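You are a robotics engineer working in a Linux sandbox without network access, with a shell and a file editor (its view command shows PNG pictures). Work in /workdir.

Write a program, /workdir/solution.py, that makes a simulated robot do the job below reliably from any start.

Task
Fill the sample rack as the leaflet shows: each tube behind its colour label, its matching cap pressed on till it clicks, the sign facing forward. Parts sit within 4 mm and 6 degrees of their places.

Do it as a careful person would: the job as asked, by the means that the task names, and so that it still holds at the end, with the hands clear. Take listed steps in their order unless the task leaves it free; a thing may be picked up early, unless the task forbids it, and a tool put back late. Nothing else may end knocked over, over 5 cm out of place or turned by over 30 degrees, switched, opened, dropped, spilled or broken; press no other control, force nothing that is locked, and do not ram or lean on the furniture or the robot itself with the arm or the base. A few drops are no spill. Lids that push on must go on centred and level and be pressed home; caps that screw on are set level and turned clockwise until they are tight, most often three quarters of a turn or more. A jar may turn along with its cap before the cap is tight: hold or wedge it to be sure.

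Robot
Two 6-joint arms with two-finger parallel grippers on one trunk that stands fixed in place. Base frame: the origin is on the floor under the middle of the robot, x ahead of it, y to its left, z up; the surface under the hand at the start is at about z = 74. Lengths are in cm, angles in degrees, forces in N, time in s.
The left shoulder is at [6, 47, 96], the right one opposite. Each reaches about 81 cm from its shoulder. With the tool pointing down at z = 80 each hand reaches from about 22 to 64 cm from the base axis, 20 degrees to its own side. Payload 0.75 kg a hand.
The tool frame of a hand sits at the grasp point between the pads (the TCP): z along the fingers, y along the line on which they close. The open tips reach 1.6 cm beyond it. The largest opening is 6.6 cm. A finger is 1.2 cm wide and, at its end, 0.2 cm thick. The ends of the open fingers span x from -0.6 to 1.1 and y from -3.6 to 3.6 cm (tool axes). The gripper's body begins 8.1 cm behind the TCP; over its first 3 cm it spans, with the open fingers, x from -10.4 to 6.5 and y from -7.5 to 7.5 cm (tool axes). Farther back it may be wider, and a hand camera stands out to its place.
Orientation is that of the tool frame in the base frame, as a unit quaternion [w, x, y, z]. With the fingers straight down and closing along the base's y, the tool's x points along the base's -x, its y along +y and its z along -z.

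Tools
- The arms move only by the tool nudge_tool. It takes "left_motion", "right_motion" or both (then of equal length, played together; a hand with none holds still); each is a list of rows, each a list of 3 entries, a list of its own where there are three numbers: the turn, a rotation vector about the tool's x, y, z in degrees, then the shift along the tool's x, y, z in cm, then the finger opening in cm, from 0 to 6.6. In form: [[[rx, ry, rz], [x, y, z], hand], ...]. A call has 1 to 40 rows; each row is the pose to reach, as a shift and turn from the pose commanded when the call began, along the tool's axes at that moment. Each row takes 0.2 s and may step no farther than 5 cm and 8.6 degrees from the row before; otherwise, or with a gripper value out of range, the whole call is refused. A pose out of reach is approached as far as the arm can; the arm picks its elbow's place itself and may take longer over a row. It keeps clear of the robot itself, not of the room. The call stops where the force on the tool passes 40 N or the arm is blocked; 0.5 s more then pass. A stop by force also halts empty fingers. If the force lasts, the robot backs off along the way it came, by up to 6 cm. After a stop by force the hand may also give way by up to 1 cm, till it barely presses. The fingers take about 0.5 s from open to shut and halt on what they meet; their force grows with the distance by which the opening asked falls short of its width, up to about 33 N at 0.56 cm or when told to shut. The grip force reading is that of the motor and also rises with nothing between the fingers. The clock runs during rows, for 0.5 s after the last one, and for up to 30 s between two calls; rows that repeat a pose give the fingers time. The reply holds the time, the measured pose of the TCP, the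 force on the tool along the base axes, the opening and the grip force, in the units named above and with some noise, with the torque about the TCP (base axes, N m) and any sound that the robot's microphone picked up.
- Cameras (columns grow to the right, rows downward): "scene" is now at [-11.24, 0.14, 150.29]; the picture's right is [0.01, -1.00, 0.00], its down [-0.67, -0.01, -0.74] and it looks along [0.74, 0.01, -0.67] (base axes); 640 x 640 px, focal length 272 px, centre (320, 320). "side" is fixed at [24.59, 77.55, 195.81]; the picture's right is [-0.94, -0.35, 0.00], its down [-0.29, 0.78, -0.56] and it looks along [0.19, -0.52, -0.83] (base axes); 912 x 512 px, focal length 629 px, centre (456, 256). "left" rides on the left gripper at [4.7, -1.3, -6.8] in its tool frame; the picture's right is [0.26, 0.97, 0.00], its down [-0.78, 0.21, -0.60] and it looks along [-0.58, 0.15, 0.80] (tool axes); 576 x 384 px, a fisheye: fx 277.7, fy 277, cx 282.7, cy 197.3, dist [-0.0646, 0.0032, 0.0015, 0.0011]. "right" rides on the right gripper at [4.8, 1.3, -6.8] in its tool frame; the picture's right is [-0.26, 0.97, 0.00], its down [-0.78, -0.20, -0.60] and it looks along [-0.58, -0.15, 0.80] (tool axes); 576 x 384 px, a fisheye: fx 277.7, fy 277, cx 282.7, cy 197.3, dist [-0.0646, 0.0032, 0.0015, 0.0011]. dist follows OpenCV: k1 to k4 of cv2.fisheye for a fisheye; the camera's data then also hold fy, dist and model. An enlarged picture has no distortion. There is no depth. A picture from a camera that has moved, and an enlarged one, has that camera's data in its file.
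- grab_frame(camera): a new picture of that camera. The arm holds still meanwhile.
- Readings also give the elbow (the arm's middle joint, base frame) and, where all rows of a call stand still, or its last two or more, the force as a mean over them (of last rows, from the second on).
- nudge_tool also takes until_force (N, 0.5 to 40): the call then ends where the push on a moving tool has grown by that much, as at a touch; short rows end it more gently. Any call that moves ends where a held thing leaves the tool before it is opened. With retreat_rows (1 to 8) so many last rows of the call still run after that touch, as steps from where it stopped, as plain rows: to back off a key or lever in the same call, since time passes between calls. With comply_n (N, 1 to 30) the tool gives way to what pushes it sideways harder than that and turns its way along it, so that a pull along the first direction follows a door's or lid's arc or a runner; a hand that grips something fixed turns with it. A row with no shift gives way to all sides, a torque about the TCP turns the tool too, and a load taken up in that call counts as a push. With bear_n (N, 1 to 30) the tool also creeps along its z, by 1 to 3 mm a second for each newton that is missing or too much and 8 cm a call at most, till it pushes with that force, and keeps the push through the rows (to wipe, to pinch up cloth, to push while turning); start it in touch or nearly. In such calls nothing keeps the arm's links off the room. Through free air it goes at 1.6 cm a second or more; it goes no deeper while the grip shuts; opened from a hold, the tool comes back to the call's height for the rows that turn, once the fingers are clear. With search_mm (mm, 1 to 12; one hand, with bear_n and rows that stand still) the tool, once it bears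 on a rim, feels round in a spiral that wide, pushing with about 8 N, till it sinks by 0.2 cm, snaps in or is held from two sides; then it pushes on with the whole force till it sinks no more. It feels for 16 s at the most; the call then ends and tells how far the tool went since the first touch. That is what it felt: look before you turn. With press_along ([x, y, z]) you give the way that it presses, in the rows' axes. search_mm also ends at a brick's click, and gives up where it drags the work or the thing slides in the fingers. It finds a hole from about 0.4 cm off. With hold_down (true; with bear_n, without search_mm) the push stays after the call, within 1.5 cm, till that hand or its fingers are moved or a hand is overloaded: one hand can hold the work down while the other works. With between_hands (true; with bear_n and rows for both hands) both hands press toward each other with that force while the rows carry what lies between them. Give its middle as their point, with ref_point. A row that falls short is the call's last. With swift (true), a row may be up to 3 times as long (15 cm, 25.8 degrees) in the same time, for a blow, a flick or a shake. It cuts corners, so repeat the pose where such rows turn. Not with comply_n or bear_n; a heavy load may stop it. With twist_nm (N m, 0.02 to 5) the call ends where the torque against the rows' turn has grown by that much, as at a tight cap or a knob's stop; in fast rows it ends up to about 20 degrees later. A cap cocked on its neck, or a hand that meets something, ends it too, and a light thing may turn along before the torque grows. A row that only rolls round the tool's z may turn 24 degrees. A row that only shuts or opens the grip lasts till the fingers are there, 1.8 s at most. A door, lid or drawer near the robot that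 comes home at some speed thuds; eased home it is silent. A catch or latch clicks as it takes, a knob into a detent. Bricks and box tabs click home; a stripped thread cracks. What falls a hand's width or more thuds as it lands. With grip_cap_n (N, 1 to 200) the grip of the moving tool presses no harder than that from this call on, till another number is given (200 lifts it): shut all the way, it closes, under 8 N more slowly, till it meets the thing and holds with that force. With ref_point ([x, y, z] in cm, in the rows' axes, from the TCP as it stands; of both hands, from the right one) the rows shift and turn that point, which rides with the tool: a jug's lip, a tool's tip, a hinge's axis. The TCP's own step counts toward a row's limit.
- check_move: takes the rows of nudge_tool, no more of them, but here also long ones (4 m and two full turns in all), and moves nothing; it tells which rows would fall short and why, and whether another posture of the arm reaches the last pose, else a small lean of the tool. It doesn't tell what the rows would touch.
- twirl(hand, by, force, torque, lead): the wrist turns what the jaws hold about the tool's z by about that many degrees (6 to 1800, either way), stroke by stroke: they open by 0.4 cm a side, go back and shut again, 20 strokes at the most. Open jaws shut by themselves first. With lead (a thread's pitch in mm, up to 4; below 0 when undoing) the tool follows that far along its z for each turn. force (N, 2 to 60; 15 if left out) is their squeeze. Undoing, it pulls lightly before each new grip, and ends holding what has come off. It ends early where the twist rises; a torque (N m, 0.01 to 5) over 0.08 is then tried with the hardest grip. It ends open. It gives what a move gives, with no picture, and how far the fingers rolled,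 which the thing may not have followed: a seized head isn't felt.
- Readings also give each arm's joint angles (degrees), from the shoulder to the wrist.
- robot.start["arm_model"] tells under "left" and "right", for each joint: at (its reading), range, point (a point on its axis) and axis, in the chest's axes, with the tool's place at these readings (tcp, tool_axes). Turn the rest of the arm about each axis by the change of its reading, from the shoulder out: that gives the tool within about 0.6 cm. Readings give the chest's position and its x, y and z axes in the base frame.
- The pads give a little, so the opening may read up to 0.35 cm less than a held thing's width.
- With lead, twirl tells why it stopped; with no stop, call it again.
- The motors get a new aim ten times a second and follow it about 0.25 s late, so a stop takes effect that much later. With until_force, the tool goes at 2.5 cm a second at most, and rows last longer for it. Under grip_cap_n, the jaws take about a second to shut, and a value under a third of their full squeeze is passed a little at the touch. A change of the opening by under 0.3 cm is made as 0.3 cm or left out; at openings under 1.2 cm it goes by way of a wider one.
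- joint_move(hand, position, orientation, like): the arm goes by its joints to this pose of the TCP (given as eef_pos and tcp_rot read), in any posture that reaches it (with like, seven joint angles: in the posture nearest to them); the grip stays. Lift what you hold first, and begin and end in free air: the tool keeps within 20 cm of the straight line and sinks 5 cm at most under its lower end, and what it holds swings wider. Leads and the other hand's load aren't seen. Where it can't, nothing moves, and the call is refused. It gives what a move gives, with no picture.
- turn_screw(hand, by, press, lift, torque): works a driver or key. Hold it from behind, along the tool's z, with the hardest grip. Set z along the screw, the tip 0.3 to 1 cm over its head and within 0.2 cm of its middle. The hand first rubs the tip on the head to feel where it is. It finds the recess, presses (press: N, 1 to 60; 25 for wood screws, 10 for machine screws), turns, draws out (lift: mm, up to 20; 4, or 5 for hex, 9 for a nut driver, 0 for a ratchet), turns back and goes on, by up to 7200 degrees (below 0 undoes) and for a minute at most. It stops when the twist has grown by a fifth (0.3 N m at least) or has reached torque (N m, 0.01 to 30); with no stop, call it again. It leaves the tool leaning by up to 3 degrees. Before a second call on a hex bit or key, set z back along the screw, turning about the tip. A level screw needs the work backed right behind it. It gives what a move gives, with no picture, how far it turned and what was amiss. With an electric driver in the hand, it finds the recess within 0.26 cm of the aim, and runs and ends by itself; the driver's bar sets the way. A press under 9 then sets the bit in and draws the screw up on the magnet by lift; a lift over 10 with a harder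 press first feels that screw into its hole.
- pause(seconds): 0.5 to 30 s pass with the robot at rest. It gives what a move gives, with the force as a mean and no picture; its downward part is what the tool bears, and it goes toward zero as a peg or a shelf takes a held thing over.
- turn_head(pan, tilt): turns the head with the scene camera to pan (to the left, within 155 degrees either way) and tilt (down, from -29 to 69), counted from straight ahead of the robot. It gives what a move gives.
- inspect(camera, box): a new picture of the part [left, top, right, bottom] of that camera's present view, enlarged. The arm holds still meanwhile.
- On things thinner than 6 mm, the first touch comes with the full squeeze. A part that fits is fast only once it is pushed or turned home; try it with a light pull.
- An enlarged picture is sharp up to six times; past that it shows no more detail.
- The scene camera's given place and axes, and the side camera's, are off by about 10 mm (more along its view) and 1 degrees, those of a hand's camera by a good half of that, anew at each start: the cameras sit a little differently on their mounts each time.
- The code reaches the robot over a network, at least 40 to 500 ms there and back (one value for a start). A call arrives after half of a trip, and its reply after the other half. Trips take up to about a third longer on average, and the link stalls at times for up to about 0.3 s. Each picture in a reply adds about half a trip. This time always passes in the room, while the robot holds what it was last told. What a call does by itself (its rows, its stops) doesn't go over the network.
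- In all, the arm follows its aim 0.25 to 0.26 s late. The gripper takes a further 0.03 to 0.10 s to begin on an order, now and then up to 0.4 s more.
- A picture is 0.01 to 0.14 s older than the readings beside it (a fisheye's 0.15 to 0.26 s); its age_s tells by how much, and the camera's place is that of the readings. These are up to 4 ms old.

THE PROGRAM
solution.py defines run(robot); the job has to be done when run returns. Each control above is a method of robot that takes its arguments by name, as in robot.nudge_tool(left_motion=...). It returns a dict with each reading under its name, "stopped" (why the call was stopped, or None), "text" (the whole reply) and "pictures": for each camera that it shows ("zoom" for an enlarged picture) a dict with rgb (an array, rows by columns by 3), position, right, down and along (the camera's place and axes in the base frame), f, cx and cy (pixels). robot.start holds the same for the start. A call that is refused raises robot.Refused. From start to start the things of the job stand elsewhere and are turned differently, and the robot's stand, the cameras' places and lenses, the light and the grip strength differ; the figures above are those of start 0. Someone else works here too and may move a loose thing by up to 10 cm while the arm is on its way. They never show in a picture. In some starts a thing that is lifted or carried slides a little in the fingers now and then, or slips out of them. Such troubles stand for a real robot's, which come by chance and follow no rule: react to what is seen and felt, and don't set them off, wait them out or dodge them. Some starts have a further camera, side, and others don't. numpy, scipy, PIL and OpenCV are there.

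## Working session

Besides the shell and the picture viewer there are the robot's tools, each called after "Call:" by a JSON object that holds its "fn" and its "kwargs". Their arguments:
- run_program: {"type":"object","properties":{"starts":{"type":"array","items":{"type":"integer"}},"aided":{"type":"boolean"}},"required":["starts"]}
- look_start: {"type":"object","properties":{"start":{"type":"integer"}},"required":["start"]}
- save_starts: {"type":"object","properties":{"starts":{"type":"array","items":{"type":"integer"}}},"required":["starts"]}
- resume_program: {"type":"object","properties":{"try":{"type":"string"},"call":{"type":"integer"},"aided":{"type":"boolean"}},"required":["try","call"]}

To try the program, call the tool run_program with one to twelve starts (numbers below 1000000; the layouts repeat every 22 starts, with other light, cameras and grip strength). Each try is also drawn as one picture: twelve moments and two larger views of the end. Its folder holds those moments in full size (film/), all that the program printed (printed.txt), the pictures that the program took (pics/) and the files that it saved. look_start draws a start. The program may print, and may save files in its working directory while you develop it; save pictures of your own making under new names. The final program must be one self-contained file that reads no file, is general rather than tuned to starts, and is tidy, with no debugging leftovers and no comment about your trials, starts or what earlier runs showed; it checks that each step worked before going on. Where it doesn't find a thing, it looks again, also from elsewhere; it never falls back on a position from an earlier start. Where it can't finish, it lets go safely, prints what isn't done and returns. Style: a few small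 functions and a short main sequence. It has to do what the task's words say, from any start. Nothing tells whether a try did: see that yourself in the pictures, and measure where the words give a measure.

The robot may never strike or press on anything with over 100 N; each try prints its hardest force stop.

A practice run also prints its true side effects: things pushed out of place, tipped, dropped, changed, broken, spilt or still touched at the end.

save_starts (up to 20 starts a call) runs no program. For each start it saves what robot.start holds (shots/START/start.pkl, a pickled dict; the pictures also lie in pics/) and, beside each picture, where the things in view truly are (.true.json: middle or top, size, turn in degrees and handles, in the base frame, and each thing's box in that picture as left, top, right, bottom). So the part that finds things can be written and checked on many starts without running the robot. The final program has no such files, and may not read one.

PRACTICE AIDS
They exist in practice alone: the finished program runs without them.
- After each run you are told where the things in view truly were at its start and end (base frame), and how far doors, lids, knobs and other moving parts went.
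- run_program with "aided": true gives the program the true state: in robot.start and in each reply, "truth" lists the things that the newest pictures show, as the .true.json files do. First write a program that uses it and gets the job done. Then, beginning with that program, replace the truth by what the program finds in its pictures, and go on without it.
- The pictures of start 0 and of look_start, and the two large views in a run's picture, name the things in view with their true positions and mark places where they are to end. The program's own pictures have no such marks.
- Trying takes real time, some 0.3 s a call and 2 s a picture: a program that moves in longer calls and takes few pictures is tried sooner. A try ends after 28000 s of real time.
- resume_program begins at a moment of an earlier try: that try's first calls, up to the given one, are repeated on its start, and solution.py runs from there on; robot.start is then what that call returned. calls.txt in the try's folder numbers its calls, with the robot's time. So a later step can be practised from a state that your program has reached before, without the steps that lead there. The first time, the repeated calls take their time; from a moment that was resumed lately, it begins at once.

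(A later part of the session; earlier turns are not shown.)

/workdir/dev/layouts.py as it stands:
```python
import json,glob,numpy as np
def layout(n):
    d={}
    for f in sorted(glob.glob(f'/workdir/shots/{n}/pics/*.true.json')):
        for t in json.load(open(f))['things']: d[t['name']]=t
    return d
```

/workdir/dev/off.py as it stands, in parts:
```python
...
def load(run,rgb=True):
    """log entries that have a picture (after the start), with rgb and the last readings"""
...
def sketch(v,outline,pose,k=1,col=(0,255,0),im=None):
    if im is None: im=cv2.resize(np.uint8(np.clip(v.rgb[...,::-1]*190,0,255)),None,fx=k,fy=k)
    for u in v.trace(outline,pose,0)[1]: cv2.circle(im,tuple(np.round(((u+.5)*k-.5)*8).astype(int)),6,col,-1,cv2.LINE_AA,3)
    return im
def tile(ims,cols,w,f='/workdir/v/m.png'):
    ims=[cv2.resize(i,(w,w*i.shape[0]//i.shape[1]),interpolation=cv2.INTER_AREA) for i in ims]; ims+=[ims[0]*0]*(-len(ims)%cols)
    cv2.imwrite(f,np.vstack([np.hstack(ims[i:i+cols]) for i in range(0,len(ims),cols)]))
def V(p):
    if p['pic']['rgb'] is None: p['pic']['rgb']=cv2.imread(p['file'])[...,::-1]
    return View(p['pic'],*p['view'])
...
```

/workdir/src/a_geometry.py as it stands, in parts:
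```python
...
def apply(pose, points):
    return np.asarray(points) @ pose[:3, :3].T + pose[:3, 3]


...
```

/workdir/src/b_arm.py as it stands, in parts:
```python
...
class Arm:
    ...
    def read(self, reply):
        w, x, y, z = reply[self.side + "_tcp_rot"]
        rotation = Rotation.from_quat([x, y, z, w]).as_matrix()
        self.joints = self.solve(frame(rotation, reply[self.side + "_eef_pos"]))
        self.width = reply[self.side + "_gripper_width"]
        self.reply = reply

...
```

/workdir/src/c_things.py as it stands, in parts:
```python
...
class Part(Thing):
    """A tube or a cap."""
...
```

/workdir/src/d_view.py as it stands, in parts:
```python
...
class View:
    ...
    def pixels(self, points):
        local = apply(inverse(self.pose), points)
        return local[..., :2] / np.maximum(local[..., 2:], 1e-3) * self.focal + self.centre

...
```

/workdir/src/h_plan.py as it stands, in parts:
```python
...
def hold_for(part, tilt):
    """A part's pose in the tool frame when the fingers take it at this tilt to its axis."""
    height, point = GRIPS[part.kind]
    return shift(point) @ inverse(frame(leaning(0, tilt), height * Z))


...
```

Call:
{"fn": "run_program", "kwargs": {"starts": [7,11,0], "aided": true}}

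```text
start 7: the program ran to its end; ended at 1237 s after 817 calls; force stops 1, the hardest at 47 N; side effects: none; picture: runs/021_start7/film.png
truly, at the start (base frame, cm): sample rack middle [54.4, -0.1, 79.9], turned -96.0 degrees; black button tube middle [62.2, 27.5, 78.8], turned -89.0 degrees; red button tube middle [65.6, -22.7, 78.8], turned -66.0 degrees; blue button tube middle [59.7, 32.5, 78.8], turned -76.0 degrees; yellow button tube middle [52.1, -36.1, 78.8], turned 3.0 degrees; green button tube middle [53.4, 29.8, 78.8], turned -119.0 degrees; pink button tube middle [65.0, -31.7, 78.8], turned 16.0 degrees; orange button tube middle [61.6, 22.1, 78.8], turned -118.0 degrees; purple button tube middle [52.5, -29.0, 78.8], turned -114.0 degrees; header sign middle [77.7, 27.5, 79.2], turned -111.0 degrees; black tube cap middle [36.4, -24.4, 75.0], turned 117.0 degrees; red tube cap middle [38.5, 28.9, 75.0], turned -15.0 degrees; blue tube cap middle [57.8, -33.6, 75.0], turned -7.0 degrees; yellow tube cap middle [41.0, 16.0, 75.0], turned -83.0 degrees; green tube cap middle [50.2, -23.2, 75.0], turned 107.0 degrees; pink tube cap middle [47.1, 32.7, 75.0], turned -16.0 degrees
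truly, at the end (base frame, cm): sample rack middle [36.9, -0.8, 79.9], turned -87.0 degrees; black button tube middle [31.8, 10.5, 79.8], turned -57.0 degrees; red button tube middle [32.2, 3.8, 79.8], turned -50.0 degrees; blue button tube middle [32.4, -2.6, 79.8], turned -28.0 degrees; yellow button tube middle [32.8, -9.1, 79.8], turned 38.0 degrees; green button tube middle [38.2, 7.4, 83.0], turned -107.0 degrees; pink button tube middle [38.6, 1.0, 83.0], turned 38.0 degrees; orange button tube middle [39.0, -5.6, 83.0], turned 167.0 degrees; purple button tube middle [39.3, -12.0, 83.0], turned -56.0 degrees; header sign middle [77.7, 27.5, 79.2], turned -111.0 degrees; black tube cap middle [31.8, 10.5, 84.4], turned 67.0 degrees; red tube cap middle [32.2, 3.8, 84.4], turned 5.0 degrees; blue tube cap middle [32.4, -2.6, 84.4], turned 155.0 degrees; yellow tube cap middle [32.8, -9.1, 84.4], turned 96.0 degrees; green tube cap middle [38.2, 7.4, 87.6], turned 134.0 degrees; pink tube cap middle [38.6, 1.0, 87.6], turned -37.0 degrees

start 11: the program ran to its end; ended at 903 s after 524 calls; force stops 0; side effects: none; picture: runs/021_start11/film.png
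truly, at the start (base frame, cm): sample rack middle [56.2, -1.5, 79.9], turned -92.0 degrees; black button tube middle [63.2, 43.3, 78.8], turned -76.0 degrees; red button tube middle [57.3, -20.4, 78.8], turned -95.0 degrees; blue button tube middle [52.6, 26.6, 78.8], turned -88.0 degrees; yellow button tube middle [58.3, -33.3, 78.8], turned -83.0 degrees; green button tube middle [52.1, 37.8, 78.8], turned -121.0 degrees; pink button tube middle [54.6, -37.8, 78.8], turned -3.0 degrees; orange button tube middle [55.8, 21.9, 78.8], turned -104.0 degrees; purple button tube middle [51.7, -27.4, 78.8], turned -110.0 degrees; header sign middle [62.0, 29.5, 79.2], turned -89.0 degrees; black tube cap middle [33.2, -18.6, 75.0], turned 107.0 degrees; red tube cap middle [40.1, 32.4, 75.0], turned -48.0 degrees; blue tube cap middle [35.3, -39.5, 75.0], turned -145.0 degrees; yellow tube cap middle [41.5, 17.8, 75.0], turned -104.0 degrees; green tube cap middle [39.6, -16.2, 75.0], turned 67.0 degrees; pink tube cap middle [34.8, 23.6, 75.0], turned 131.0 degrees
truly, at the end (base frame, cm): sample rack middle [34.1, -1.2, 79.9], turned -87.0 degrees; black button tube middle [63.2, 43.3, 78.8], turned -76.0 degrees; red button tube middle [46.1, -48.5, 78.8], turned -168.0 degrees; blue button tube middle [52.6, 26.6, 78.8], turned -88.0 degrees; yellow button tube middle [58.3, -33.3, 78.8], turned -83.0 degrees; green button tube middle [35.6, 7.1, 83.0], turned -98.0 degrees; pink button tube middle [35.9, 0.4, 83.0], turned 14.0 degrees; orange button tube middle [36.2, -5.9, 83.0], turned -124.0 degrees; purple button tube middle [36.4, -12.5, 83.0], turned -91.0 degrees; header sign middle [62.0, 29.5, 79.2], turned -89.0 degrees; black tube cap middle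 [41.6, -26.5, 75.0], turned 97.0 degrees; red tube cap middle [40.1, 32.4, 75.0], turned -48.0 degrees; blue tube cap middle [35.3, -39.5, 75.0], turned -145.0 degrees; yellow tube cap middle [43.6, 48.1, 75.0], turned -54.0 degrees; green tube cap middle [35.6, 7.1, 87.6], turned 98.0 degrees; pink tube cap middle [35.9, 0.4, 87.6], turned 49.0 degrees
Not finished: gave up after repeated mishaps

start 0: the program ran to its end; ended at 520 s after 381 calls; force stops 0; side effects: none; picture: runs/021_start0/film.png
truly, at the start (base frame, cm): sample rack middle [62.7, 12.1, 79.9], turned -89.0 degrees; black button tube middle [54.6, 50.3, 78.8], turned -45.0 degrees; red button tube middle [58.9, -15.2, 78.8], turned -67.0 degrees; blue button tube middle [43.3, 25.5, 78.8], turned -112.0 degrees; yellow button tube middle [61.2, -24.4, 78.8], turned -121.0 degrees; green button tube middle [61.0, 32.2, 78.8], turned -62.0 degrees; pink button tube middle [50.3, -30.8, 78.8], turned -87.0 degrees; orange button tube middle [50.6, 18.1, 78.8], turned -106.0 degrees; purple button tube middle [51.7, -20.2, 78.8], turned -67.0 degrees; header sign middle [69.6, 41.2, 79.2], turned -59.0 degrees; black tube cap middle [33.7, -10.8, 75.0], turned 140.0 degrees; red tube cap middle [53.0, 39.3, 75.0], turned -5.0 degrees; blue tube cap middle [54.1, -36.6, 75.0], turned -163.0 degrees; yellow tube cap middle [49.8, 28.9, 75.0], turned -116.0 degrees; green tube cap middle [44.4, -10.3, 75.0], turned -124.0 degrees; pink tube cap middle [37.5, 32.1, 75.0], turned -45.0 degrees
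truly, at the end (base frame, cm): sample rack middle [35.5, -1.3, 79.9], turned -86.0 degrees; black button tube middle [54.6, 50.3, 78.8], turned -45.0 degrees; red button tube middle [58.9, -15.2, 78.8], turned -67.0 degrees; blue button tube middle [44.5, 51.1, 78.8], turned -72.0 degrees; yellow button tube middle [61.2, -24.4, 78.8], turned -121.0 degrees; green button tube middle [47.6, 25.7, 75.3], turned -120.0 degrees; pink button tube middle [50.3, -30.8, 78.8], turned -87.0 degrees; orange button tube middle [29.9, 27.2, 78.8], turned -86.0 degrees; purple button tube middle [51.7, -20.2, 78.8], turned -67.0 degrees; header sign middle [69.6, 41.2, 79.2], turned -59.0 degrees; black tube cap middle [54.1, -50.1, 75.0], turned 79.0 degrees; red tube cap middle [53.0, 39.3, 75.0], turned -5.0 degrees; blue tube cap middle [54.1, -36.6, 75.0], turned -163.0 degrees; yellow tube cap middle [43.8, 38.1, 75.0], turned -156.0 degrees; green tube cap middle [36.0, -30.5, 75.0], turned 156.0 degrees; pink tube cap middle [37.5, 32.1, 75.0], turned -45.0 degrees
Not finished: gave up after repeated mishaps
```

```bash
cd /workdir; cut -c1-210 runs/021_start7/out.txt | head -120
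```

```text
#2 == prepare
#48 == bring_rack
#51 survey 3 rack [54.56 -0.16] -95.8 true [54.40 -0.10] -96
#53 locate yellow cap [41.11 15.94] moved [0.11 0.24] sup 0.92 vs true [0.11 -0.06]
#55 locate yellow cap [40.96 15.98] moved [-0.15 0.04] sup 1.00 vs true [-0.04 -0.02]
#58 locate yellow cap [40.85 15.93] moved [-0.11 -0.05] sup 0.83 vs true [-0.05 0.03]
#59 hold l yellow cap tilt 14 w 3.0 fit [0.16 -0.03 0.09] sup 0.72 true-mine [-0.06 0.01 -0.03] tilt 0 vs 0
#63 hold l yellow cap tilt 14 w 3.0 fit [-0.57 -0.01 0.09] sup 0.81 true-mine [0.00 0.30 0.21] tilt 0 vs 0
#72 survey 3 rack [54.56 -0.16] -95.8 true [54.40 -0.10] -96
#75 rack [54.47 -0.24 74.08] yaw -95.9 lean 0.3 sup 0.95
#77 pin r tilt 24 [0.02 -0.00 0.01] [2.6, 2.9, 3.9] [54.4, -0.1, 79.9] -96.0 0 
#78 pin r tilt 24 [0.96 -0.08 -0.03] [24.4, 21.8, 2.2] [54.3, -0.2, 79.9] -96.0 0 
#79 pin r tilt 24 [0.57 -0.64 0.08] [23.6, 17.3, 2.4] [53.0, -0.5, 79.9] -95.0 0 
#80 pin r tilt 24 [0.94 -0.76 0.09] [25.6, 14.1, 3.0] [52.4, -0.6, 79.9] -95.0 0 
#81 pin r tilt 24 [0.24 -0.32 0.13] [18.9, 2.9, 3.9] [50.7, -0.5, 79.9] -97.0 0 
#82 pin r tilt 24 [0.26 -0.08 0.14] [24.3, 10.6, 5.4] [48.8, -0.4, 79.9] -98.0 0 
#83 pin r tilt 24 [-0.15 0.14 0.16] [23.7, 11.0, 5.6] [46.4, -0.3, 79.9] -99.0 0 
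#84 pin r tilt 24 [-0.28 0.24 0.19] [22.7, 11.2, 5.5] [44.4, -0.3, 79.9] -101.0 0 
#85 pin r tilt 24 [0.12 0.16 0.20] [22.3, 12.0, 6.7] [42.8, -0.4, 79.9] -101.0 0 
#86 pin r tilt 24 [0.07 0.07 0.21] [21.2, 12.4, 8.4] [40.7, -0.5, 79.9] -101.0 0 
#87 pin r tilt 24 [0.06 0.06 0.22] [20.6, 9.7, 9.1] [40.7, -0.5, 79.9] -101.0 0 
#93 survey 3 rack [40.81 -0.61] -100.8 true [40.70 -0.50] -101
#96 rack [40.73 -0.61 73.79] yaw -100.7 lean 0.3 sup 0.89
#98 pin l tilt 8 [-0.06 0.04 0.06] [2.2, -3.3, 4.9] [40.7, -0.5, 79.9] -101.0 0 
#99 pin l tilt 8 [0.67 0.19 -0.51] [18.4, -15.8, 2.4] [40.7, -0.5, 79.9] -101.0 0 
#100 pin l tilt 8 [0.47 0.59 -0.43] [19.5, -12.2, -0.7] [40.0, -0.3, 79.9] -98.0 0 
#101 pin l tilt 8 [0.17 0.61 -0.30] [20.5, -10.2, -1.0] [39.2, -0.3, 79.9] -95.0 0 
#102 pin l tilt 8 [0.15 0.32 -0.17] [19.9, -7.0, -0.1] [38.5, -0.5, 79.9] -93.0 0 
#103 pin l tilt 8 [-0.16 -0.12 0.08] [19.4, -9.4, -0.7] [37.0, -0.8, 79.9] -87.0 0 
#104 pin l tilt 8 [-0.28 -0.19 0.14] [7.8, -0.1, -1.6] [36.9, -0.8, 79.9] -87.0 0 
#110 survey 3 rack [36.92 -0.89] -86.8 true [36.90 -0.80] -87
#110 == calibrate
#138 == fill green tube
#141 survey 3 rack [37.00 -0.79] -86.9 true [36.90 -0.80] -87
#143 locate green tube [53.67 29.46] moved [0.07 -0.24] sup 0.66 vs true [0.27 -0.34]
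#145 locate green tube [53.61 29.57] moved [-0.06 0.11] sup 0.82 vs true [0.21 -0.23]
#148 locate green tube [53.74 29.47] moved [0.13 -0.10] sup 0.67 vs true [0.34 -0.33]
#149 hold l green tube tilt 22 w 2.55 fit [0.23 0.07 -0.11] sup 0.77 true-mine [0.42 0.19 -0.12] tilt 0 vs 0
#153 hold l green tube tilt 22 w 2.55 fit [1.34 -0.03 -0.04] sup 0.63 true-mine [0.19 0.19 -0.26] tilt 0 vs 0
#153 rack [36.89 -0.83 73.82] yaw -86.8 lean 0.4 sup 0.81
#156 hover [0.00 0.42 0.79] lean 12 true [-0.38 0.49 0.75] tilt 12 [4.0, -5.4, -5.9]  
#157 in [0.28 0.03 -2.40] lean 1 true [-0.16 0.14 -2.45] tilt 0 [2.2, -2.9, 5.5]  
#160 == fill pink tube
#164 survey 3 rack [36.99 -0.79] -86.9 true [36.90 -0.80] -87
#166 locate pink tube [65.17 -32.01] moved [-0.33 -0.11] sup 0.78 vs true [0.17 -0.31]
#168 locate pink tube [65.10 -32.04] moved [-0.07 -0.03] sup 0.93 vs true [0.10 -0.34]
#175 locate pink tube [65.22 -32.02] moved [0.12 0.02] sup 0.59 vs true [0.12 -0.32]
#176 hold r pink tube tilt 22 w 2.55 fit [0.17 -0.01 -0.18] sup 0.82 true-mine [0.05 0.33 -0.06] tilt 1 vs 0
#181 hold r pink tube tilt 22 w 2.55 fit [1.18 -0.18 -0.04] sup 0.71 true-mine [0.34 0.18 -0.18] tilt 1 vs 0
#181 rack [36.96 -0.88 74.00] yaw -86.9 lean 0.3 sup 0.86
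#184 hover [-0.04 -0.49 0.87] lean 12 true [-0.35 -0.37 0.96] tilt 12 [-7.8, -20.0, -1.4]  
#185 in [0.32 -0.08 -2.50] lean 0 true [-0.01 -0.02 -2.45] tilt 0 [0.9, 3.5, 4.4]  
#188 == fill orange tube
#192 survey 3 rack [36.99 -0.79] -86.9 true [36.90 -0.80] -87
#194 locate orange tube [61.86 21.87] moved [-0.14 -0.13] sup 0.86 vs true [0.26 -0.23]
#196 locate orange tube [61.82 21.90] moved [-0.04 0.03] sup 0.80 vs true [0.22 -0.20]
#204 locate orange tube [62.07 21.85] moved [0.26 -0.06] sup 0.45 vs true [0.27 -0.25]
#205 hold l orange tube tilt 23 w 2.55 fit [0.82 -0.10 -0.28] sup 0.59 true-mine [0.09 0.28 -0.19] tilt 1 vs 0
#209 hold l orange tube tilt 23 w 2.55 fit [1.46 -0.13 -0.17] sup 0.58 true-mine [0.16 0.11 -0.47] tilt 1 vs 0
#209 rack [36.86 -0.73 73.58] yaw -86.7 lean 0.5 sup 0.77
#212 hover [0.01 0.36 0.84] lean 12 true [-0.46 0.37 0.85] tilt 12 [10.1, -23.2, -1.3]  
#213 in [0.14 -0.03 -2.49] lean 0 true [-0.21 -0.00 -2.55] tilt 2 [1.8, -6.7, 4.3]  
#216 == fill purple tube
#220 survey 3 rack [36.99 -0.79] -86.9 true [36.90 -0.80] -87
#222 locate purple tube [52.60 -29.30] moved [0.40 -0.20] sup 0.87 vs true [0.10 -0.30]
#224 locate purple tube [52.56 -29.25] moved [-0.04 0.04] sup 0.95 vs true [0.06 -0.25]
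#229 locate purple tube [52.73 -29.27] moved [0.17 -0.01] sup 0.73 vs true [0.13 -0.37]
#230 hold r purple tube tilt 22 w 2.55 fit [0.74 -0.08 -0.07] sup 0.88 true-mine [0.23 0.25 -0.24] tilt 0 vs 0
#234 hold r purple tube tilt 22 w 2.55 fit [1.43 -0.18 0.02] sup 0.82 true-mine [0.24 0.21 -0.22] tilt 0 vs 0
#234 rack [36.94 -0.89 74.04] yaw -87.0 lean 0.1 sup 0.77
#236 hover [-0.03 -0.45 0.76] lean 12 true [-0.37 -0.24 0.85] tilt 12 [1.4, 0.0, 4.3]  
#237 in [0.19 -0.09 -2.51] lean 0 true [-0.16 0.05 -2.35] tilt 1 [2.0, 2.4, 5.3]  
#240 == fill green cap
#244 survey 3 rack [36.98 -0.79] -86.9 true [36.90 -0.80] -87
#246 locate green cap [50.28 -23.32] moved [0.18 0.18] sup 0.97 vs true [0.08 -0.12]
#248 locate green cap [50.30 -23.35] moved [0.03 -0.02] sup 1.00 vs true [0.10 -0.15]
#252 locate green cap [50.33 -23.34] moved [0.02 0.01] sup 0.79 vs true [0.13 -0.14]
#253 hold r green cap tilt 22 w 3.02 fit [0.20 -0.00 0.00] sup 0.79 true-mine [-0.01 0.19 -0.05] tilt 0 vs 0
#257 hold r green cap tilt 22 w 3.0 fit [0.99 -0.12 0.10] sup 0.87 true-mine [0.15 0.35 -0.03] tilt 0 vs 0
#257 rack [37.09 -0.87 74.09] yaw -87.0 lean 0.2 sup 0.78
#259 hover [0.00 0.46 1.13] lean 12 true [-0.08 0.53 1.17] tilt 12 [3.0, 4.4, 3.4]  
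#260 in [0.30 -0.31 -0.06] lean 1 true [0.21 -0.16 0.05] tilt 0 [6.0, 8.9, 12.3]  
#264 hold r green cap tilt 22 w 3.0 fit [2.30 -0.14 0.09] sup 0.87 true-mine [0.12 0.30 -0.02] tilt 2 vs 0
#264 rack [37.11 -0.85 74.02] yaw -87.0 lean 0.2 sup 0.77
#266 hover [-0.02 0.46 1.08] lean 12 true [-0.08 0.53 1.07] tilt 12 [2.2, 4.2, 4.5]  
#267 in [0.09 0.00 -0.91] lean 0 true [0.04 0.10 -0.95] tilt 2 [0.4, -0.3, 4.0]  
#268 press [0.40 0.01 -0.97] lean 1 true [0.36 0.17 -0.95] tilt 1 [8.2, 15.5, 13.3]  
#269 press [0.37 0.03 -0.99] lean 1 true [0.28 0.12 -0.95] tilt 1 [7.7, 14.0, 14.1]  
#270 press [0.16 0.07 -1.01] lean 0 true [0.13 0.15 -1.05] tilt 1 [2.6, 2.7, 11.9]  
#271 press [0.16 0.08 -1.01] lean 0 true [0.13 0.15 -1.05] tilt 1 [-0.1, 0.5, 13.2]  
#272 press [0.04 0.02 -1.10] lean 0 true [0.04 0.11 -1.05] tilt 0 [-3.5, -4.0, 13.1]  heard: snap
#275 == fill pink cap
#279 survey 3 rack [36.98 -0.79] -86.9 true [36.90 -0.80] -87
#281 locate pink cap [47.31 32.57] moved [0.01 0.07] sup 1.00 vs true [0.21 -0.13]
#283 locate pink cap [47.16 32.58] moved [-0.15 0.01] sup 0.53 vs true [0.06 -0.12]
#286 locate pink cap [47.26 32.62] moved [0.10 0.04] sup 0.66 vs true [0.16 -0.18]
#287 hold l pink cap tilt 14 w 3.05 fit [-0.46 0.04 -0.07] sup 0.77 true-mine [0.22 0.04 -0.11] tilt 0 vs 0
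#291 hold l pink cap tilt 14 w 3.02 fit [-1.77 0.05 -0.03] sup 0.97 true-mine [0.11 0.13 -0.25] tilt 1 vs 0
#291 rack [36.95 -0.81 73.85] yaw -86.8 lean 0.6 sup 0.67
#293 hover [-0.02 -0.45 1.05] lean 12 true [-0.26 -0.48 1.17] tilt 12 [1.5, -2.0, 4.6]  
#294 in [0.38 0.21 -0.03] lean 1 true [0.14 0.16 0.05] tilt 4 [3.7, -3.3, 14.5]  
#298 hold l pink cap tilt 14 w 3.0 fit [-0.77 0.04 -0.06] sup 0.73 true-mine [0.08 0.12 -0.29] tilt 3 vs 0
#298 rack [36.97 -0.86 73.95] yaw -86.7 lean 0.3 sup 0.70
#301 hover [0.03 -0.51 0.86] lean 12 true [-0.15 -0.48 1.07] tilt 12 [2.6, -2.9, 4.7]  
#302 in [-0.11 0.08 -1.10] lean 0 true [-0.29 0.10 -0.95] tilt 3 [2.6, -3.0, 6.2]  
#303 press [0.06 -0.04 -1.13] lean 0 true [-0.13 -0.04 -0.95] tilt 3 [2.0, -2.5, 7.4]  
#304 press [0.16 -0.05 -1.22] lean 1 true [0.02 -0.03 -1.05] tilt 3 [6.1, -10.0, 13.2]  
#305 press [0.07 -0.00 -1.24] lean 1 true [-0.12 -0.04 -1.05] tilt 3 [3.6, -5.9, 11.4]  
#306 press [-0.21 -0.01 -1.26] lean 0 true [-0.35 0.01 -1.05] tilt 2 [-2.6, 1.0, 9.7]  heard: snap
#309 == fill orange cap
#313 survey 3 rack [36.98 -0.79] -86.9 true [36.90 -0.80] -87
#315 locate orange cap [38.81 38.97] moved [-0.09 0.17] sup 0.97 
#317 locate orange cap [38.81 38.90] moved [0.00 -0.07] sup 0.79 
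#320 locate orange cap [38.83 38.92] moved [0.02 0.02] sup 0.83 
#321 hold l orange cap tilt 22 w 3.05 fit [-0.70 0.03 -0.05] sup 0.80 
#325 hold l orange cap tilt 22 w 3.05 fit [-1.05 0.04 -0.03] sup 0.83 
#325 rack [36.90 -0.86 73.78] yaw -86.8 lean 0.5 sup 0.65
#330 hover [-0.01 -0.43 0.65] lean 12  [9.8, -19.3, -1.7]  
#331 in [0.06 -0.02 -1.01] lean 0  [3.1, -6.7, 8.3]  
#332 press [0.10 -0.05 -1.01] lean 0  [-3.5, 6.6, 5.9]  
```

```bash
cd /workdir && for s in 7 11 0; do echo == $s; grep -n '!!\|Trace\|Error' runs/021_start$s/out.txt | cut -c1-200; done; grep -B12 -A6 -m1 '!!' runs/021_start0/out.txt | cut -c1-220
```

```text
== 7
180:!! #461 the blue tube does not go into its hole
225:!! #573 the left arm stopped in row 4 (left hand): the force on the tool passed its limit at 47 N (the readings are from after the stop); the commanded pose is now the measured one
262:!! #642 the rack is not where it was
272:!! #668 the rack is not where it was
325:!! #768 the yellow cap does not snap on
== 11
78:!! #262 the green tube does not go into its hole
83:!! #280 the green tube is not where it was
189:!! #494 the black tube is not where it was
193:!! #500 the black tube is not where it was
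197:!! #506 the black tube is not where it was
201:!! #512 the black tube is not where it was
205:!! #518 the black tube is not where it was
209:!! #524 the black tube is not where it was
210:!! #524 Not finished: gave up after repeated mishaps
== 0
95:!! #319 the green tube is not where it was
101:!! #341 the green tube is not where it was
105:!! #351 the green tube is not where it was
109:!! #360 the green tube is not where it was
114:!! #371 the green tube is not where it was
118:!! #381 the green tube is not where it was
119:!! #381 Not finished: gave up after repeated mishaps
#268 pin r tilt 8 [0.00 0.13 0.04] [1.7, 1.6, 5.2] [33.8, -0.8, 79.9] -93.0 0 
#269 pin r tilt 8 [-0.61 -0.06 -0.30] [-8.9, -11.4, 3.4] [33.8, -0.8, 79.9] -93.0 0 
#270 pin r tilt 8 [-0.91 0.22 -0.22] [-17.4, -13.6, 7.3] [34.3, -0.9, 79.9] -91.0 0 
#271 pin r tilt 8 [-0.21 0.27 -0.03] [-18.0, -11.1, 3.3] [35.5, -1.3, 79.9] -86.0 0 
#272 pin r tilt 8 [-0.13 0.27 0.01] [-18.7, -9.7, 8.4] [35.5, -1.3, 79.9] -86.0 0 
#279 survey 3 rack [34.89 -1.42] -85.6 true [35.50 -1.30] -86
#279 == calibrate
#307 == fill green tube
#310 survey 3 rack [34.96 -1.21] -85.7 true [35.50 -1.30] -86
#312 locate green tube [60.27 32.41] moved [-0.33 -0.09] sup 0.56 vs true [-0.73 0.21]
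#314 locate green tube [60.22 32.39] moved [-0.05 -0.02] sup 0.66 vs true [-0.78 0.19]
#319 locate green tube [60.25 32.37] moved [0.03 -0.02] sup 0.36 vs true [-0.75 0.17]
!! #319 the green tube is not where it was
#324 hold l green tube tilt 4 w 2.55 fit [0.56 0.24 0.21] sup 0.17 true-mine [1.03 0.43 5.55] tilt 30 vs 4
#330 == fill green tube
#337 survey 4 rack [34.96 -1.21] -85.7 true [35.50 -1.30] -86 green tube [44.50 27.60 74.00] true [47.6, 25.7, 75.3] tilt 90
#339 locate green tube [44.29 27.32] moved [-0.21 0.42] sup 0.40 vs true [-3.31 1.62]
#341 locate green tube [44.29 27.20] moved [-0.01 -0.12] sup 0.38 vs true [-3.31 1.50]
!! #341 the green tube is not where it was
```

```bash
cd /workdir && f=runs/021_start7/out.txt; sed -n '163,181p;205,226p;255,272p;296,345p' $f | cut -c1-190
```

```text
#420 survey 3 rack [36.98 -0.79] -86.9 true [36.90 -0.80] -87
#422 locate blue tube [59.81 32.19] moved [-0.09 -0.31] sup 0.78 vs true [0.11 -0.31]
#424 locate blue tube [59.83 32.17] moved [0.03 -0.02] sup 0.77 vs true [0.13 -0.33]
#428 locate blue tube [59.78 32.23] moved [-0.06 0.06] sup 0.68 vs true [0.08 -0.27]
#429 hold l blue tube tilt 22 w 2.55 fit [0.44 -0.04 -0.11] sup 0.83 true-mine [0.17 0.23 -0.01] tilt 0 vs 0
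#434 hold l blue tube tilt 22 w 2.55 fit [1.33 0.13 1.06] sup 0.65 true-mine [0.23 0.15 0.70] tilt 0 vs 0
#434 rack [36.88 -0.85 73.91] yaw -86.8 lean 0.6 sup 0.53
#437 hover [0.01 0.50 0.74] lean 12 true [-0.01 0.77 -0.14] tilt 12 [0.4, -1.8, 8.7]  
#438 in [0.32 -0.29 -1.80] lean 1 true [0.13 -0.17 -2.55] tilt 2 [0.2, -6.5, 22.3]  
#442 hold l blue tube tilt 22 w 2.55 fit [4.89 -0.07 0.28] sup 0.22 true-mine [0.28 0.28 0.56] tilt 2 vs 1
#442 rack [36.87 -0.86 73.89] yaw -86.8 lean 0.6 sup 0.51
#448 hover [0.02 0.43 0.71] lean 12 true [-0.03 0.75 -0.05] tilt 13 [9.3, -24.7, -2.1]  
#449 in [0.34 -0.24 -1.81] lean 1 true [0.16 -0.06 -2.55] tilt 2 [-0.4, -8.1, 17.9]  
#453 hold l blue tube tilt 22 w 2.55 fit [2.22 0.22 0.80] sup 0.42 true-mine [0.29 0.29 0.51] tilt 2 vs 0
#453 rack [36.89 -0.84 73.87] yaw -86.8 lean 0.6 sup 0.50
#460 hover [-0.23 0.43 1.17] lean 12 true [-0.37 0.80 0.35] tilt 13 [-4.6, 10.6, 0.9]  
#461 in [0.33 -0.20 -1.78] lean 1 true [0.16 -0.04 -2.55] tilt 1 [2.3, -10.2, 15.5]  
!! #461 the blue tube does not go into its hole
#466 hold l blue tube tilt 22 w 2.55 fit [1.88 0.29 0.96] sup 0.78 true-mine [0.45 0.26 1.04] tilt 1 vs 0
#540 locate black cap [36.49 -24.23] moved [0.00 0.13] sup 0.65 vs true [0.09 0.17]
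#543 locate black cap [36.33 -24.39] moved [-0.17 -0.16] sup 0.53 vs true [0.13 0.01]
#544 hold r black cap tilt 21 w 3.05 fit [-0.17 -0.06 0.09] sup 0.48 true-mine [-0.02 0.12 -0.06] tilt 1 vs 0
#548 hold r black cap tilt 21 w 3.05 fit [1.50 -0.21 0.23] sup 0.73 true-mine [0.23 0.27 -0.04] tilt 1 vs 1
#548 rack [37.10 -0.82 74.11] yaw -87.0 lean 0.3 sup 0.46
#551 hover [-0.02 0.42 0.72] lean 12 true [-0.07 0.49 0.77] tilt 12 [-7.4, -26.6, -1.6]  
#552 in [0.05 -0.02 -0.98] lean 0 true [-0.10 0.06 -0.95] tilt 4 [-8.4, -21.3, 0.3]  
#553 press [0.08 0.04 -0.99] lean 0 true [-0.03 0.13 -0.95] tilt 4 [-5.8, -14.7, 4.6]  
#554 press [0.12 0.08 -1.02] lean 0 true [-0.03 0.13 -0.95] tilt 4 [-5.1, -14.8, 6.4]  
#555 press [0.13 0.11 -1.03] lean 0 true [0.04 0.21 -0.95] tilt 4 [-1.4, -2.1, 9.4]  
#556 press [0.17 0.12 -1.06] lean 1 true [0.12 0.14 -0.95] tilt 3 [-1.2, -2.4, 11.1]  
#557 press [0.21 0.06 -1.09] lean 1 true [0.12 0.14 -1.05] tilt 2 [-3.3, -7.8, 11.1]  
#558 press [0.14 0.02 -1.10] lean 0 true [0.05 0.06 -1.05] tilt 1 [-6.6, -15.9, 11.2]  
#559 press [0.22 0.04 -1.12] lean 0 true [0.12 0.14 -1.05] tilt 2 [-0.4, 5.9, 15.2]  
#560 press [0.18 -0.00 -1.12] lean 0 true [0.05 0.06 -1.05] tilt 2 [-3.0, -8.6, 15.7]  
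#561 press [0.14 0.01 -1.19] lean 0 true [0.04 0.07 -1.15] tilt 0 [0.1, 1.7, 16.9]  heard: snap
#564 == fill red cap
#568 survey 3 rack [36.97 -0.79] -86.9 true [36.90 -0.80] -87
#570 locate red cap [38.73 28.74] moved [-0.17 -0.26] sup 1.00 vs true [0.23 -0.16]
#572 locate red cap [38.65 28.76] moved [-0.08 0.01] sup 0.81 vs true [0.15 -0.14]
!! #573 the left arm stopped in row 4 (left hand): the force on the tool passed its limit at 47 N (the readings are from after the stop); the commanded pose is now the measured one
#574 == fill red cap
#634 press [-0.02 0.15 -1.21] lean 0 true [-0.10 0.17 -1.05] tilt 1 [5.9, 9.9, 14.5]  stops so far: 1, the hardest at 47 N
#635 press [-0.04 0.13 -1.23] lean 0 true [-0.10 0.17 -1.05] tilt 1 [1.9, 3.8, 14.6]  stops so far: 1, the hardest at 47 N
#636 press [-0.12 0.04 -1.23] lean 0 true [-0.17 0.09 -0.95] tilt 1 [-1.7, -1.6, 14.2]  stops so far: 1, the hardest at 47 N
#637 press [-0.11 -0.04 -1.25] lean 0 true [-0.24 0.01 -0.95] tilt 1 [-1.0, -1.4, 15.6]  stops so far: 1, the hardest at 47 N
#638 press [-0.09 -0.04 -1.25] lean 0 true [-0.24 0.01 -1.05] tilt 1 [-1.6, -5.3, 17.0]  stops so far: 1, the hardest at 47 N
#642 hold r blue cap tilt 22 w 3.02 fit [1.15 -0.15 -0.03] sup 0.83 true-mine [0.11 0.17 -0.18] tilt 1 vs 0
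#642 rack [37.02 -0.83 74.09] yaw -87.0 lean 0.2 sup 0.38
!! #642 the rack is not where it was
#646 hold r blue cap tilt 22 w 3.02 fit [-0.26 -0.07 -0.07] sup 0.86 true-mine [-0.03 0.02 -0.18] tilt 1 vs 1
#652 == fill blue cap
#656 survey 3 rack [36.97 -0.79] -86.9 true [36.90 -0.80] -87
#658 locate blue cap [38.10 -29.91] moved [-0.10 -0.11] sup 1.00 vs true [-0.00 -0.11]
#660 locate blue cap [38.05 -29.88] moved [-0.05 0.04] sup 0.97 vs true [-0.05 -0.08]
#663 locate blue cap [38.07 -29.85] moved [0.02 0.03] sup 0.82 vs true [-0.03 -0.05]
#664 hold r blue cap tilt 14 w 3.02 fit [-0.66 0.02 -0.01] sup 0.82 true-mine [-0.00 0.06 -0.05] tilt 0 vs 0
#668 hold r blue cap tilt 14 w 3.02 fit [0.08 -0.06 0.10] sup 0.82 true-mine [0.22 0.17 -0.03] tilt 0 vs 0
#668 rack [37.06 -0.75 74.20] yaw -87.0 lean 0.1 sup 0.34
!! #668 the rack is not where it was
#728 in [-0.02 0.10 -0.27] lean 1 true [-0.27 0.03 -0.05] tilt 3 [-2.2, 6.4, 10.6]  stops so far: 1, the hardest at 47 N
#732 hold l yellow cap tilt 22 w 3.05 fit [-3.12 0.09 -0.17] sup 0.73 true-mine [0.02 0.14 -0.48] tilt 3 vs 0
#732 rack [36.83 -0.74 73.84] yaw -86.6 lean 0.3 sup 0.51
#737 hover [0.00 -0.42 0.88] lean 12 true [-0.18 -0.43 1.07] tilt 11 [6.7, -20.5, -3.1]  stops so far: 1, the hardest at 47 N
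#738 in [-0.12 -0.07 -1.18] lean 0 true [-0.33 -0.07 -0.95] tilt 2 [-2.3, 7.4, 3.6]  stops so far: 1, the hardest at 47 N
#739 press [-0.01 -0.08 -1.20] lean 0 true [-0.19 -0.04 -0.95] tilt 3 [0.3, 0.4, 6.0]  stops so far: 1, the hardest at 47 N
#740 press [0.01 -0.08 -1.22] lean 0 true [-0.24 -0.12 -0.95] tilt 3 [-1.9, 2.9, 7.6]  stops so far: 1, the hardest at 47 N
#741 press [0.03 -0.07 -1.23] lean 0 true [-0.19 -0.04 -0.95] tilt 3 [0.6, 0.1, 8.5]  stops so far: 1, the hardest at 47 N
#742 press [0.11 -0.04 -1.29] lean 1 true [-0.18 -0.04 -1.05] tilt 3 [7.8, -15.7, 11.8]  stops so far: 1, the hardest at 47 N
#743 press [-0.01 0.05 -1.27] lean 1 true [-0.27 0.01 -1.05] tilt 3 [4.2, -7.8, 10.7]  stops so far: 1, the hardest at 47 N
#744 press [-0.20 -0.02 -1.23] lean 0 true [-0.42 -0.02 -0.95] tilt 2 [1.2, -0.9, 9.5]  stops so far: 1, the hardest at 47 N
#745 press [-0.20 -0.04 -1.23] lean 0 true [-0.42 -0.02 -0.95] tilt 2 [-3.2, 7.1, 10.2]  stops so far: 1, the hardest at 47 N
#746 press [-0.16 -0.05 -1.23] lean 1 true [-0.34 -0.07 -0.95] tilt 2 [-5.3, 13.2, 7.6]  stops so far: 1, the hardest at 47 N
#747 press [0.12 -0.10 -1.28] lean 0 true [-0.10 -0.09 -1.05] tilt 2 [6.7, -11.1, 14.3]  stops so far: 1, the hardest at 47 N
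#748 press [0.05 -0.08 -1.30] lean 0 true [-0.19 -0.04 -1.05] tilt 2 [7.6, -15.3, 15.8]  stops so far: 1, the hardest at 47 N
#752 hold l yellow cap tilt 22 w 3.05 fit [-3.15 0.08 -0.15] sup 0.73 true-mine [-0.01 0.15 -0.49] tilt 2 vs 0
#752 rack [36.83 -0.78 73.84] yaw -86.6 lean 0.3 sup 0.51
#757 hover [0.04 -0.49 0.74] lean 12 true [-0.24 -0.51 0.97] tilt 11 [3.3, -7.6, -5.7]  stops so far: 1, the hardest at 47 N
#758 in [0.05 0.03 -1.12] lean 0 true [-0.19 -0.04 -0.85] tilt 2 [0.5, -2.2, 4.4]  stops so far: 1, the hardest at 47 N
#759 press [0.03 -0.00 -1.22] lean 0 true [-0.19 -0.03 -0.95] tilt 2 [-6.8, 16.0, 3.3]  stops so far: 1, the hardest at 47 N
#760 press [0.14 -0.04 -1.22] lean 0 true [-0.11 -0.09 -0.95] tilt 2 [-6.1, 16.4, 5.1]  stops so far: 1, the hardest at 47 N
#761 press [0.31 -0.04 -1.28] lean 1 true [0.12 -0.10 -0.95] tilt 0 [3.7, -9.0, 9.9]  stops so far: 1, the hardest at 47 N
#762 press [0.27 -0.03 -1.29] lean 0 true [0.04 -0.06 -1.05] tilt 0 [3.2, -6.3, 11.0]  stops so far: 1, the hardest at 47 N
#763 press [0.15 0.01 -1.28] lean 0 true [-0.05 -0.00 -0.95] tilt 0 [7.1, -14.8, 10.4]  stops so far: 1, the hardest at 47 N
#764 press [0.11 0.02 -1.28] lean 0 true [-0.06 -0.00 -0.95] tilt 0 [5.8, -13.1, 11.0]  stops so far: 1, the hardest at 47 N
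#765 press [0.06 0.04 -1.28] lean 0 true [-0.19 -0.04 -0.95] tilt 0 [7.0, -16.9, 12.3]  stops so far: 1, the hardest at 47 N
#766 press [0.05 0.04 -1.28] lean 0 true [-0.19 -0.03 -0.95] tilt 0 [3.5, -9.3, 11.6]  stops so far: 1, the hardest at 47 N
#767 press [0.03 0.02 -1.25] lean 0 true [-0.19 -0.04 -1.05] tilt 0 [3.7, -10.0, 13.3]  stops so far: 1, the hardest at 47 N
#768 press [0.02 0.04 -1.25] lean 0 true [-0.20 -0.04 -1.05] tilt 0 [2.8, -7.6, 12.9]  stops so far: 1, the hardest at 47 N
!! #768 the yellow cap does not snap on
#773 hold l yellow cap tilt 22 w 3.05 fit [-0.57 0.05 -0.17] sup 0.84 true-mine [0.04 0.18 -0.17] tilt 1 vs 0
#779 == fill yellow cap
#783 survey 3 rack [36.97 -0.79] -86.9 true [36.90 -0.80] -87
#785 locate yellow cap [38.40 29.69] moved [0.20 -0.01] sup 1.00 vs true [0.10 -0.11]
#787 locate yellow cap [38.37 29.77] moved [-0.03 0.08] sup 0.74 vs true [0.07 -0.03]
#793 locate yellow cap [38.37 29.75] moved [0.01 -0.02] sup 0.45 vs true [0.07 -0.05]
#794 hold l yellow cap tilt 22 w 3.05 fit [-1.39 0.07 -0.14] sup 0.81 true-mine [0.02 -0.08 -0.06] tilt 0 vs 0
#798 hold l yellow cap tilt 22 w 3.05 fit [-1.16 0.02 -0.01] sup 0.77 true-mine [-0.05 0.14 -0.32] tilt 1 vs 0
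#798 rack [36.83 -0.74 73.85] yaw -86.6 lean 0.3 sup 0.46
#801 hover [0.02 -0.44 0.90] lean 12 true [-0.19 -0.42 1.07] tilt 12 [-0.5, 0.3, -7.0]  stops so far: 1, the hardest at 47 N
#802 in [-0.05 0.04 -1.09] lean 0 true [-0.23 0.10 -0.95] tilt 0 [-1.9, 4.8, 3.4]  stops so far: 1, the hardest at 47 N
#803 press [0.09 0.03 -1.13] lean 0 true [-0.06 -0.00 -0.95] tilt 0 [-2.1, 4.5, 6.5]  stops so far: 1, the hardest at 47 N
#804 press [0.30 -0.01 -1.14] lean 1 true [0.09 0.03 -0.95] tilt 0 [6.2, -13.4, 12.0]  stops so far: 1, the hardest at 47 N
#805 press [0.19 0.01 -1.16] lean 1 true [0.01 0.08 -0.95] tilt 1 [1.8, -5.3, 10.8]  stops so far: 1, the hardest at 47 N
#806 press [0.04 0.04 -1.17] lean 0 true [-0.14 0.04 -1.05] tilt 1 [0.2, -1.6, 10.0]  stops so far: 1, the hardest at 47 N
#807 press [-0.04 0.17 -1.17] lean 0 true [-0.18 0.19 -1.05] tilt 0 [7.2, -16.3, 14.9]  stops so far: 1, the hardest at 47 N
#808 press [-0.19 0.07 -1.15] lean 0 true [-0.38 0.06 -0.95] tilt 0 [-4.8, 12.5, 9.5]  stops so far: 1, the hardest at 47 N
#809 press [0.06 0.01 -1.15] lean 0 true [-0.14 0.05 -0.95] tilt 1 [1.9, -3.5, 14.8]  stops so far: 1, the hardest at 47 N
#810 press [0.05 0.05 -1.29] lean 0 true [-0.14 0.05 -1.05] tilt 0 [6.3, -12.7, 16.1]  heard: snap | stops so far: 1, the hardest at 47 N
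```

```bash
cd /workdir && f=runs/021_start11/out.txt; sed -n '58,100p;183,192p' $f | cut -c1-190; echo; sed -n '1,26p' runs/021_start0/out.txt | cut -c1-190
```

```text
#199 survey 3 rack [34.57 -1.41] -88.0 true [34.10 -1.20] -87
#199 == calibrate
#227 == fill green tube
#230 survey 3 rack [34.74 -1.38] -88.1 true [34.10 -1.20] -87
#232 locate green tube [52.94 37.44] moved [-0.66 0.04] sup 0.41 vs true [0.84 -0.36]
#234 locate green tube [53.11 37.45] moved [0.16 0.02] sup 0.70 vs true [1.01 -0.35]
#237 locate green tube [53.10 37.53] moved [-0.01 0.08] sup 0.65 vs true [1.00 -0.37]
#238 hold l green tube tilt 22 w 2.58 fit [-0.71 0.08 0.04] sup 0.75 true-mine [0.96 0.18 -0.45] tilt 1 vs 0
#242 hold l green tube tilt 22 w 2.55 fit [-2.55 0.55 0.60] sup 0.57 true-mine [0.94 0.19 0.65] tilt 1 vs 0
#242 rack [34.54 -1.39 74.00] yaw -88.1 lean 0.1 sup 0.89
#244 hover [-0.04 0.44 0.97] lean 12 true [-0.15 0.75 0.05] tilt 12 [1.6, -3.3, 4.1]  
#245 in [0.70 -0.11 -1.59] lean 1 true [0.32 0.01 -2.55] tilt 3 [3.9, -6.6, 18.1]  
#249 hold l green tube tilt 22 w 2.58 fit [3.79 0.13 -0.11] sup 0.28 true-mine [1.23 0.28 0.50] tilt 5 vs 0
#249 rack [34.54 -1.41 74.00] yaw -88.1 lean 0.1 sup 0.86
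#251 hover [0.03 0.46 1.07] lean 12 true [-0.31 0.72 0.16] tilt 13 [-2.1, 5.2, 5.2]  
#252 in [0.64 -0.18 -1.63] lean 1 true [0.33 -0.10 -2.55] tilt 3 [4.9, -7.2, 18.0]  
#256 hold l green tube tilt 22 w 2.58 fit [4.63 0.13 -0.09] sup 0.30 true-mine [1.29 0.28 0.46] tilt 4 vs 0
#256 rack [34.54 -1.40 74.00] yaw -88.1 lean 0.1 sup 0.87
#261 hover [0.02 0.45 1.00] lean 12 true [-0.32 0.72 0.16] tilt 14 [7.6, -12.6, -1.9]  
#262 in [0.48 -0.18 -1.71] lean 1 true [0.20 -0.02 -2.55] tilt 2 [3.9, -6.9, 18.2]  
!! #262 the green tube does not go into its hole
#267 hold l green tube tilt 22 w 2.55 fit [4.87 0.13 -0.19] sup 0.35 true-mine [1.36 0.62 0.27] tilt 3 vs 0
#274 == fill green tube
#278 survey 3 rack [34.74 -1.38] -88.1 true [34.10 -1.20] -87
#280 locate green tube [50.45 38.05] moved [-0.35 -0.05] sup 0.37 vs true [0.85 -0.25]
!! #280 the green tube is not where it was
#280 == fill green tube
#284 survey 3 rack [34.74 -1.38] -88.1 true [34.10 -1.20] -87
#286 locate green tube [50.45 38.01] moved [-0.35 -0.09] sup 0.44 vs true [0.85 -0.29]
#288 locate green tube [50.45 38.00] moved [-0.00 -0.01] sup 0.60 vs true [0.85 -0.30]
#292 locate green tube [50.44 37.96] moved [-0.01 -0.03] sup 0.58 vs true [0.94 -0.34]
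#293 hold l green tube tilt 14 w 2.55 fit [-0.58 -0.03 0.07] sup 0.72 true-mine [0.94 0.16 -0.28] tilt 1 vs 0
#297 hold l green tube tilt 14 w 2.55 fit [-0.50 -0.08 0.16] sup 0.49 true-mine [0.57 0.07 -0.06] tilt 0 vs 0
#297 rack [34.57 -1.37 74.04] yaw -88.1 lean 0.1 sup 0.87
#302 hover [0.08 0.41 0.98] lean 12 true [0.14 0.40 0.85] tilt 13 [-0.9, 1.9, -7.4]  
#303 in [0.11 0.07 -2.51] lean 0 true [0.11 0.11 -2.55] tilt 1 [0.9, -3.5, 7.7]  
#306 == fill pink tube
#310 survey 3 rack [34.74 -1.38] -88.1 true [34.10 -1.20] -87
#312 locate pink tube [54.85 -38.15] moved [-0.15 0.05] sup 0.97 vs true [0.25 -0.35]
#314 locate pink tube [54.82 -38.11] moved [-0.03 0.05] sup 0.95 vs true [0.22 -0.31]
#317 locate pink tube [54.86 -38.13] moved [0.04 -0.02] sup 0.69 vs true [0.26 -0.33]
#318 hold r pink tube tilt 22 w 2.55 fit [0.55 -0.08 0.14] sup 0.72 true-mine [0.20 0.45 -0.02] tilt 0 vs 0
#322 hold r pink tube tilt 22 w 2.55 fit [0.89 -0.18 0.13] sup 0.63 true-mine [0.45 0.42 -0.26] tilt 0 vs 0
#483 press [0.32 0.08 -1.02] lean 1  [-0.1, 1.2, 14.5]  
#484 press [0.22 0.05 -1.08] lean 0  [-4.7, -3.7, 15.1]  
#485 press [0.22 0.06 -1.13] lean 0  [-5.8, -4.9, 17.7]  heard: snap
#488 == fill black tube
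#492 survey 3 rack [34.74 -1.38] -88.1 true [34.10 -1.20] -87
#494 locate black tube [64.38 43.05] moved [-0.42 0.05] sup 0.33 vs true [1.18 -0.25]
!! #494 the black tube is not where it was
#494 == fill black tube
#498 survey 3 rack [34.74 -1.38] -88.1 true [34.10 -1.20] -87
#500 locate black tube [64.34 43.11] moved [-0.46 0.11] sup 0.30 vs true [1.14 -0.19]

#2 == prepare
#48 == bring_rack
#54 survey 4 rack [62.23 12.32] -88.2 true [62.70 12.10] -89
#56 locate orange tube [50.12 17.86] moved [0.02 0.06] sup 0.55 vs true [-0.48 -0.24]
#58 locate orange tube [49.95 18.03] moved [-0.16 0.16] sup 0.77 vs true [-0.65 -0.07]
#62 locate orange tube [49.98 18.02] moved [0.03 -0.01] sup 0.43 vs true [-0.52 -0.08]
#63 hold l orange tube tilt 14 w 2.55 fit [0.06 0.05 -0.12] sup 0.77 true-mine [-0.41 0.33 0.05] tilt 1 vs 0
#67 hold l orange tube tilt 14 w 2.55 fit [0.01 0.07 -0.05] sup 0.87 true-mine [-0.47 0.31 0.13] tilt 0 vs 0
#76 survey 3 rack [62.23 12.32] -88.2 true [62.70 12.10] -89
#78 locate blue tube [42.58 25.40] moved [0.18 -0.10] sup 0.67 vs true [-0.72 -0.10]
#80 locate blue tube [42.59 25.41] moved [0.01 0.01] sup 0.68 vs true [-0.71 -0.09]
#85 locate blue tube [42.71 25.35] moved [0.12 -0.07] sup 0.53 vs true [-0.59 -0.15]
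#86 hold l blue tube tilt 14 w 2.55 fit [1.81 -0.11 0.08] sup 0.69 true-mine [-0.43 0.42 0.06] tilt 0 vs 0
#90 hold l blue tube tilt 14 w 2.55 fit [1.82 -0.12 0.07] sup 0.68 true-mine [-0.56 -0.34 0.26] tilt 0 vs 0
#99 survey 3 rack [62.24 12.32] -88.2 true [62.70 12.10] -89
#101 locate yellow cap [49.15 28.85] moved [-0.25 -0.15] sup 1.00 vs true [-0.65 -0.05]
#103 locate yellow cap [49.05 28.89] moved [-0.10 0.04] sup 0.97 vs true [-0.75 -0.01]
#107 locate yellow cap [48.92 28.82] moved [-0.13 -0.07] sup 0.87 vs true [-0.78 0.02]
#108 hold l yellow cap tilt 4 w 3.04 fit [-3.15 0.09 -0.05] sup 0.87 true-mine [-0.52 0.58 -0.02] tilt 0 vs 0
#112 hold l yellow cap tilt 4 w 3.04 fit [-1.91 0.06 -0.05] sup 0.73 true-mine [0.06 0.76 0.01] tilt 0 vs 0
#121 survey 3 rack [62.23 12.32] -88.2 true [62.70 12.10] -89
#124 rack [61.90 12.22 73.99] yaw -87.9 lean 0.2 sup 0.94
#126 pin l tilt 24 [-0.14 0.06 0.11] [-6.2, 5.9, 5.6] [62.7, 12.1, 79.9] -89.0 0 
#127 pin l tilt 24 [0.87 0.03 0.07] [23.4, -16.2, 0.6] [62.7, 12.2, 79.9] -89.0 0 
#128 pin l tilt 24 [0.54 0.50 0.10] [25.2, -13.0, 1.7] [61.5, 12.4, 79.9] -91.0 0 
#129 pin l tilt 24 [0.44 0.75 0.09] [26.8, -10.6, 1.1] [60.4, 12.5, 79.9] -92.0 0 
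```

```bash
cd /workdir && cat >> dev/off.py <<'E'
def part(name): return Part(*name.split())
def crop(im,v,P,k,half):
    c=((v.pixels(P)+.5)*k).astype(int); im=cv2.copyMakeBorder(im,half,half,half,half,cv2.BORDER_CONSTANT); return im[max(c[1],0):,max(c[0],0):][:2*half,:2*half]
def at(run,n,cache={}):
    if run not in cache: cache[run]=load(run,False)[1]
    return next(p for p in cache[run] if p['n']==n)
E
cat > p7.py <<'E'
exec(open('dev/off.py').read())
ims=[]
for run,n in (('021_start11',494),('021_start11',280),('021_start11',232),('021_start0',319),('021_start7',204),('021_start7',434),('021_start7',442),('021_start11',249),('021_start11',297),('021_start0',62)):
    p=at(run,n); v=V(p); note=p['note']
    if note[0]=='rack':
        nm={434:'blue',442:'blue',249:'green',297:'green'}[n]+' tube'; pose=v.hand@hold_for(part(nm),14 if n==297 else 22)
    else: nm,pose=note[1],note[-1]
    P=part(nm); k=4 if n in(494,280,232) else 2.2
    ims.append(crop(sketch(v,P.outline,pose,k,(0,0,255)),v,apply(pose,6*Z),k,240))
    lay=cv2.resize(np.uint8(np.dstack([v.layers[P.layer]]*3)*255),None,fx=k,fy=k); ims.append(crop(lay,v,apply(pose,6*Z),k,240))
ims=[i[:,100:380] for i in ims]
tile(ims,8,240)
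E
python p7.py
```

```text
(no output)
```

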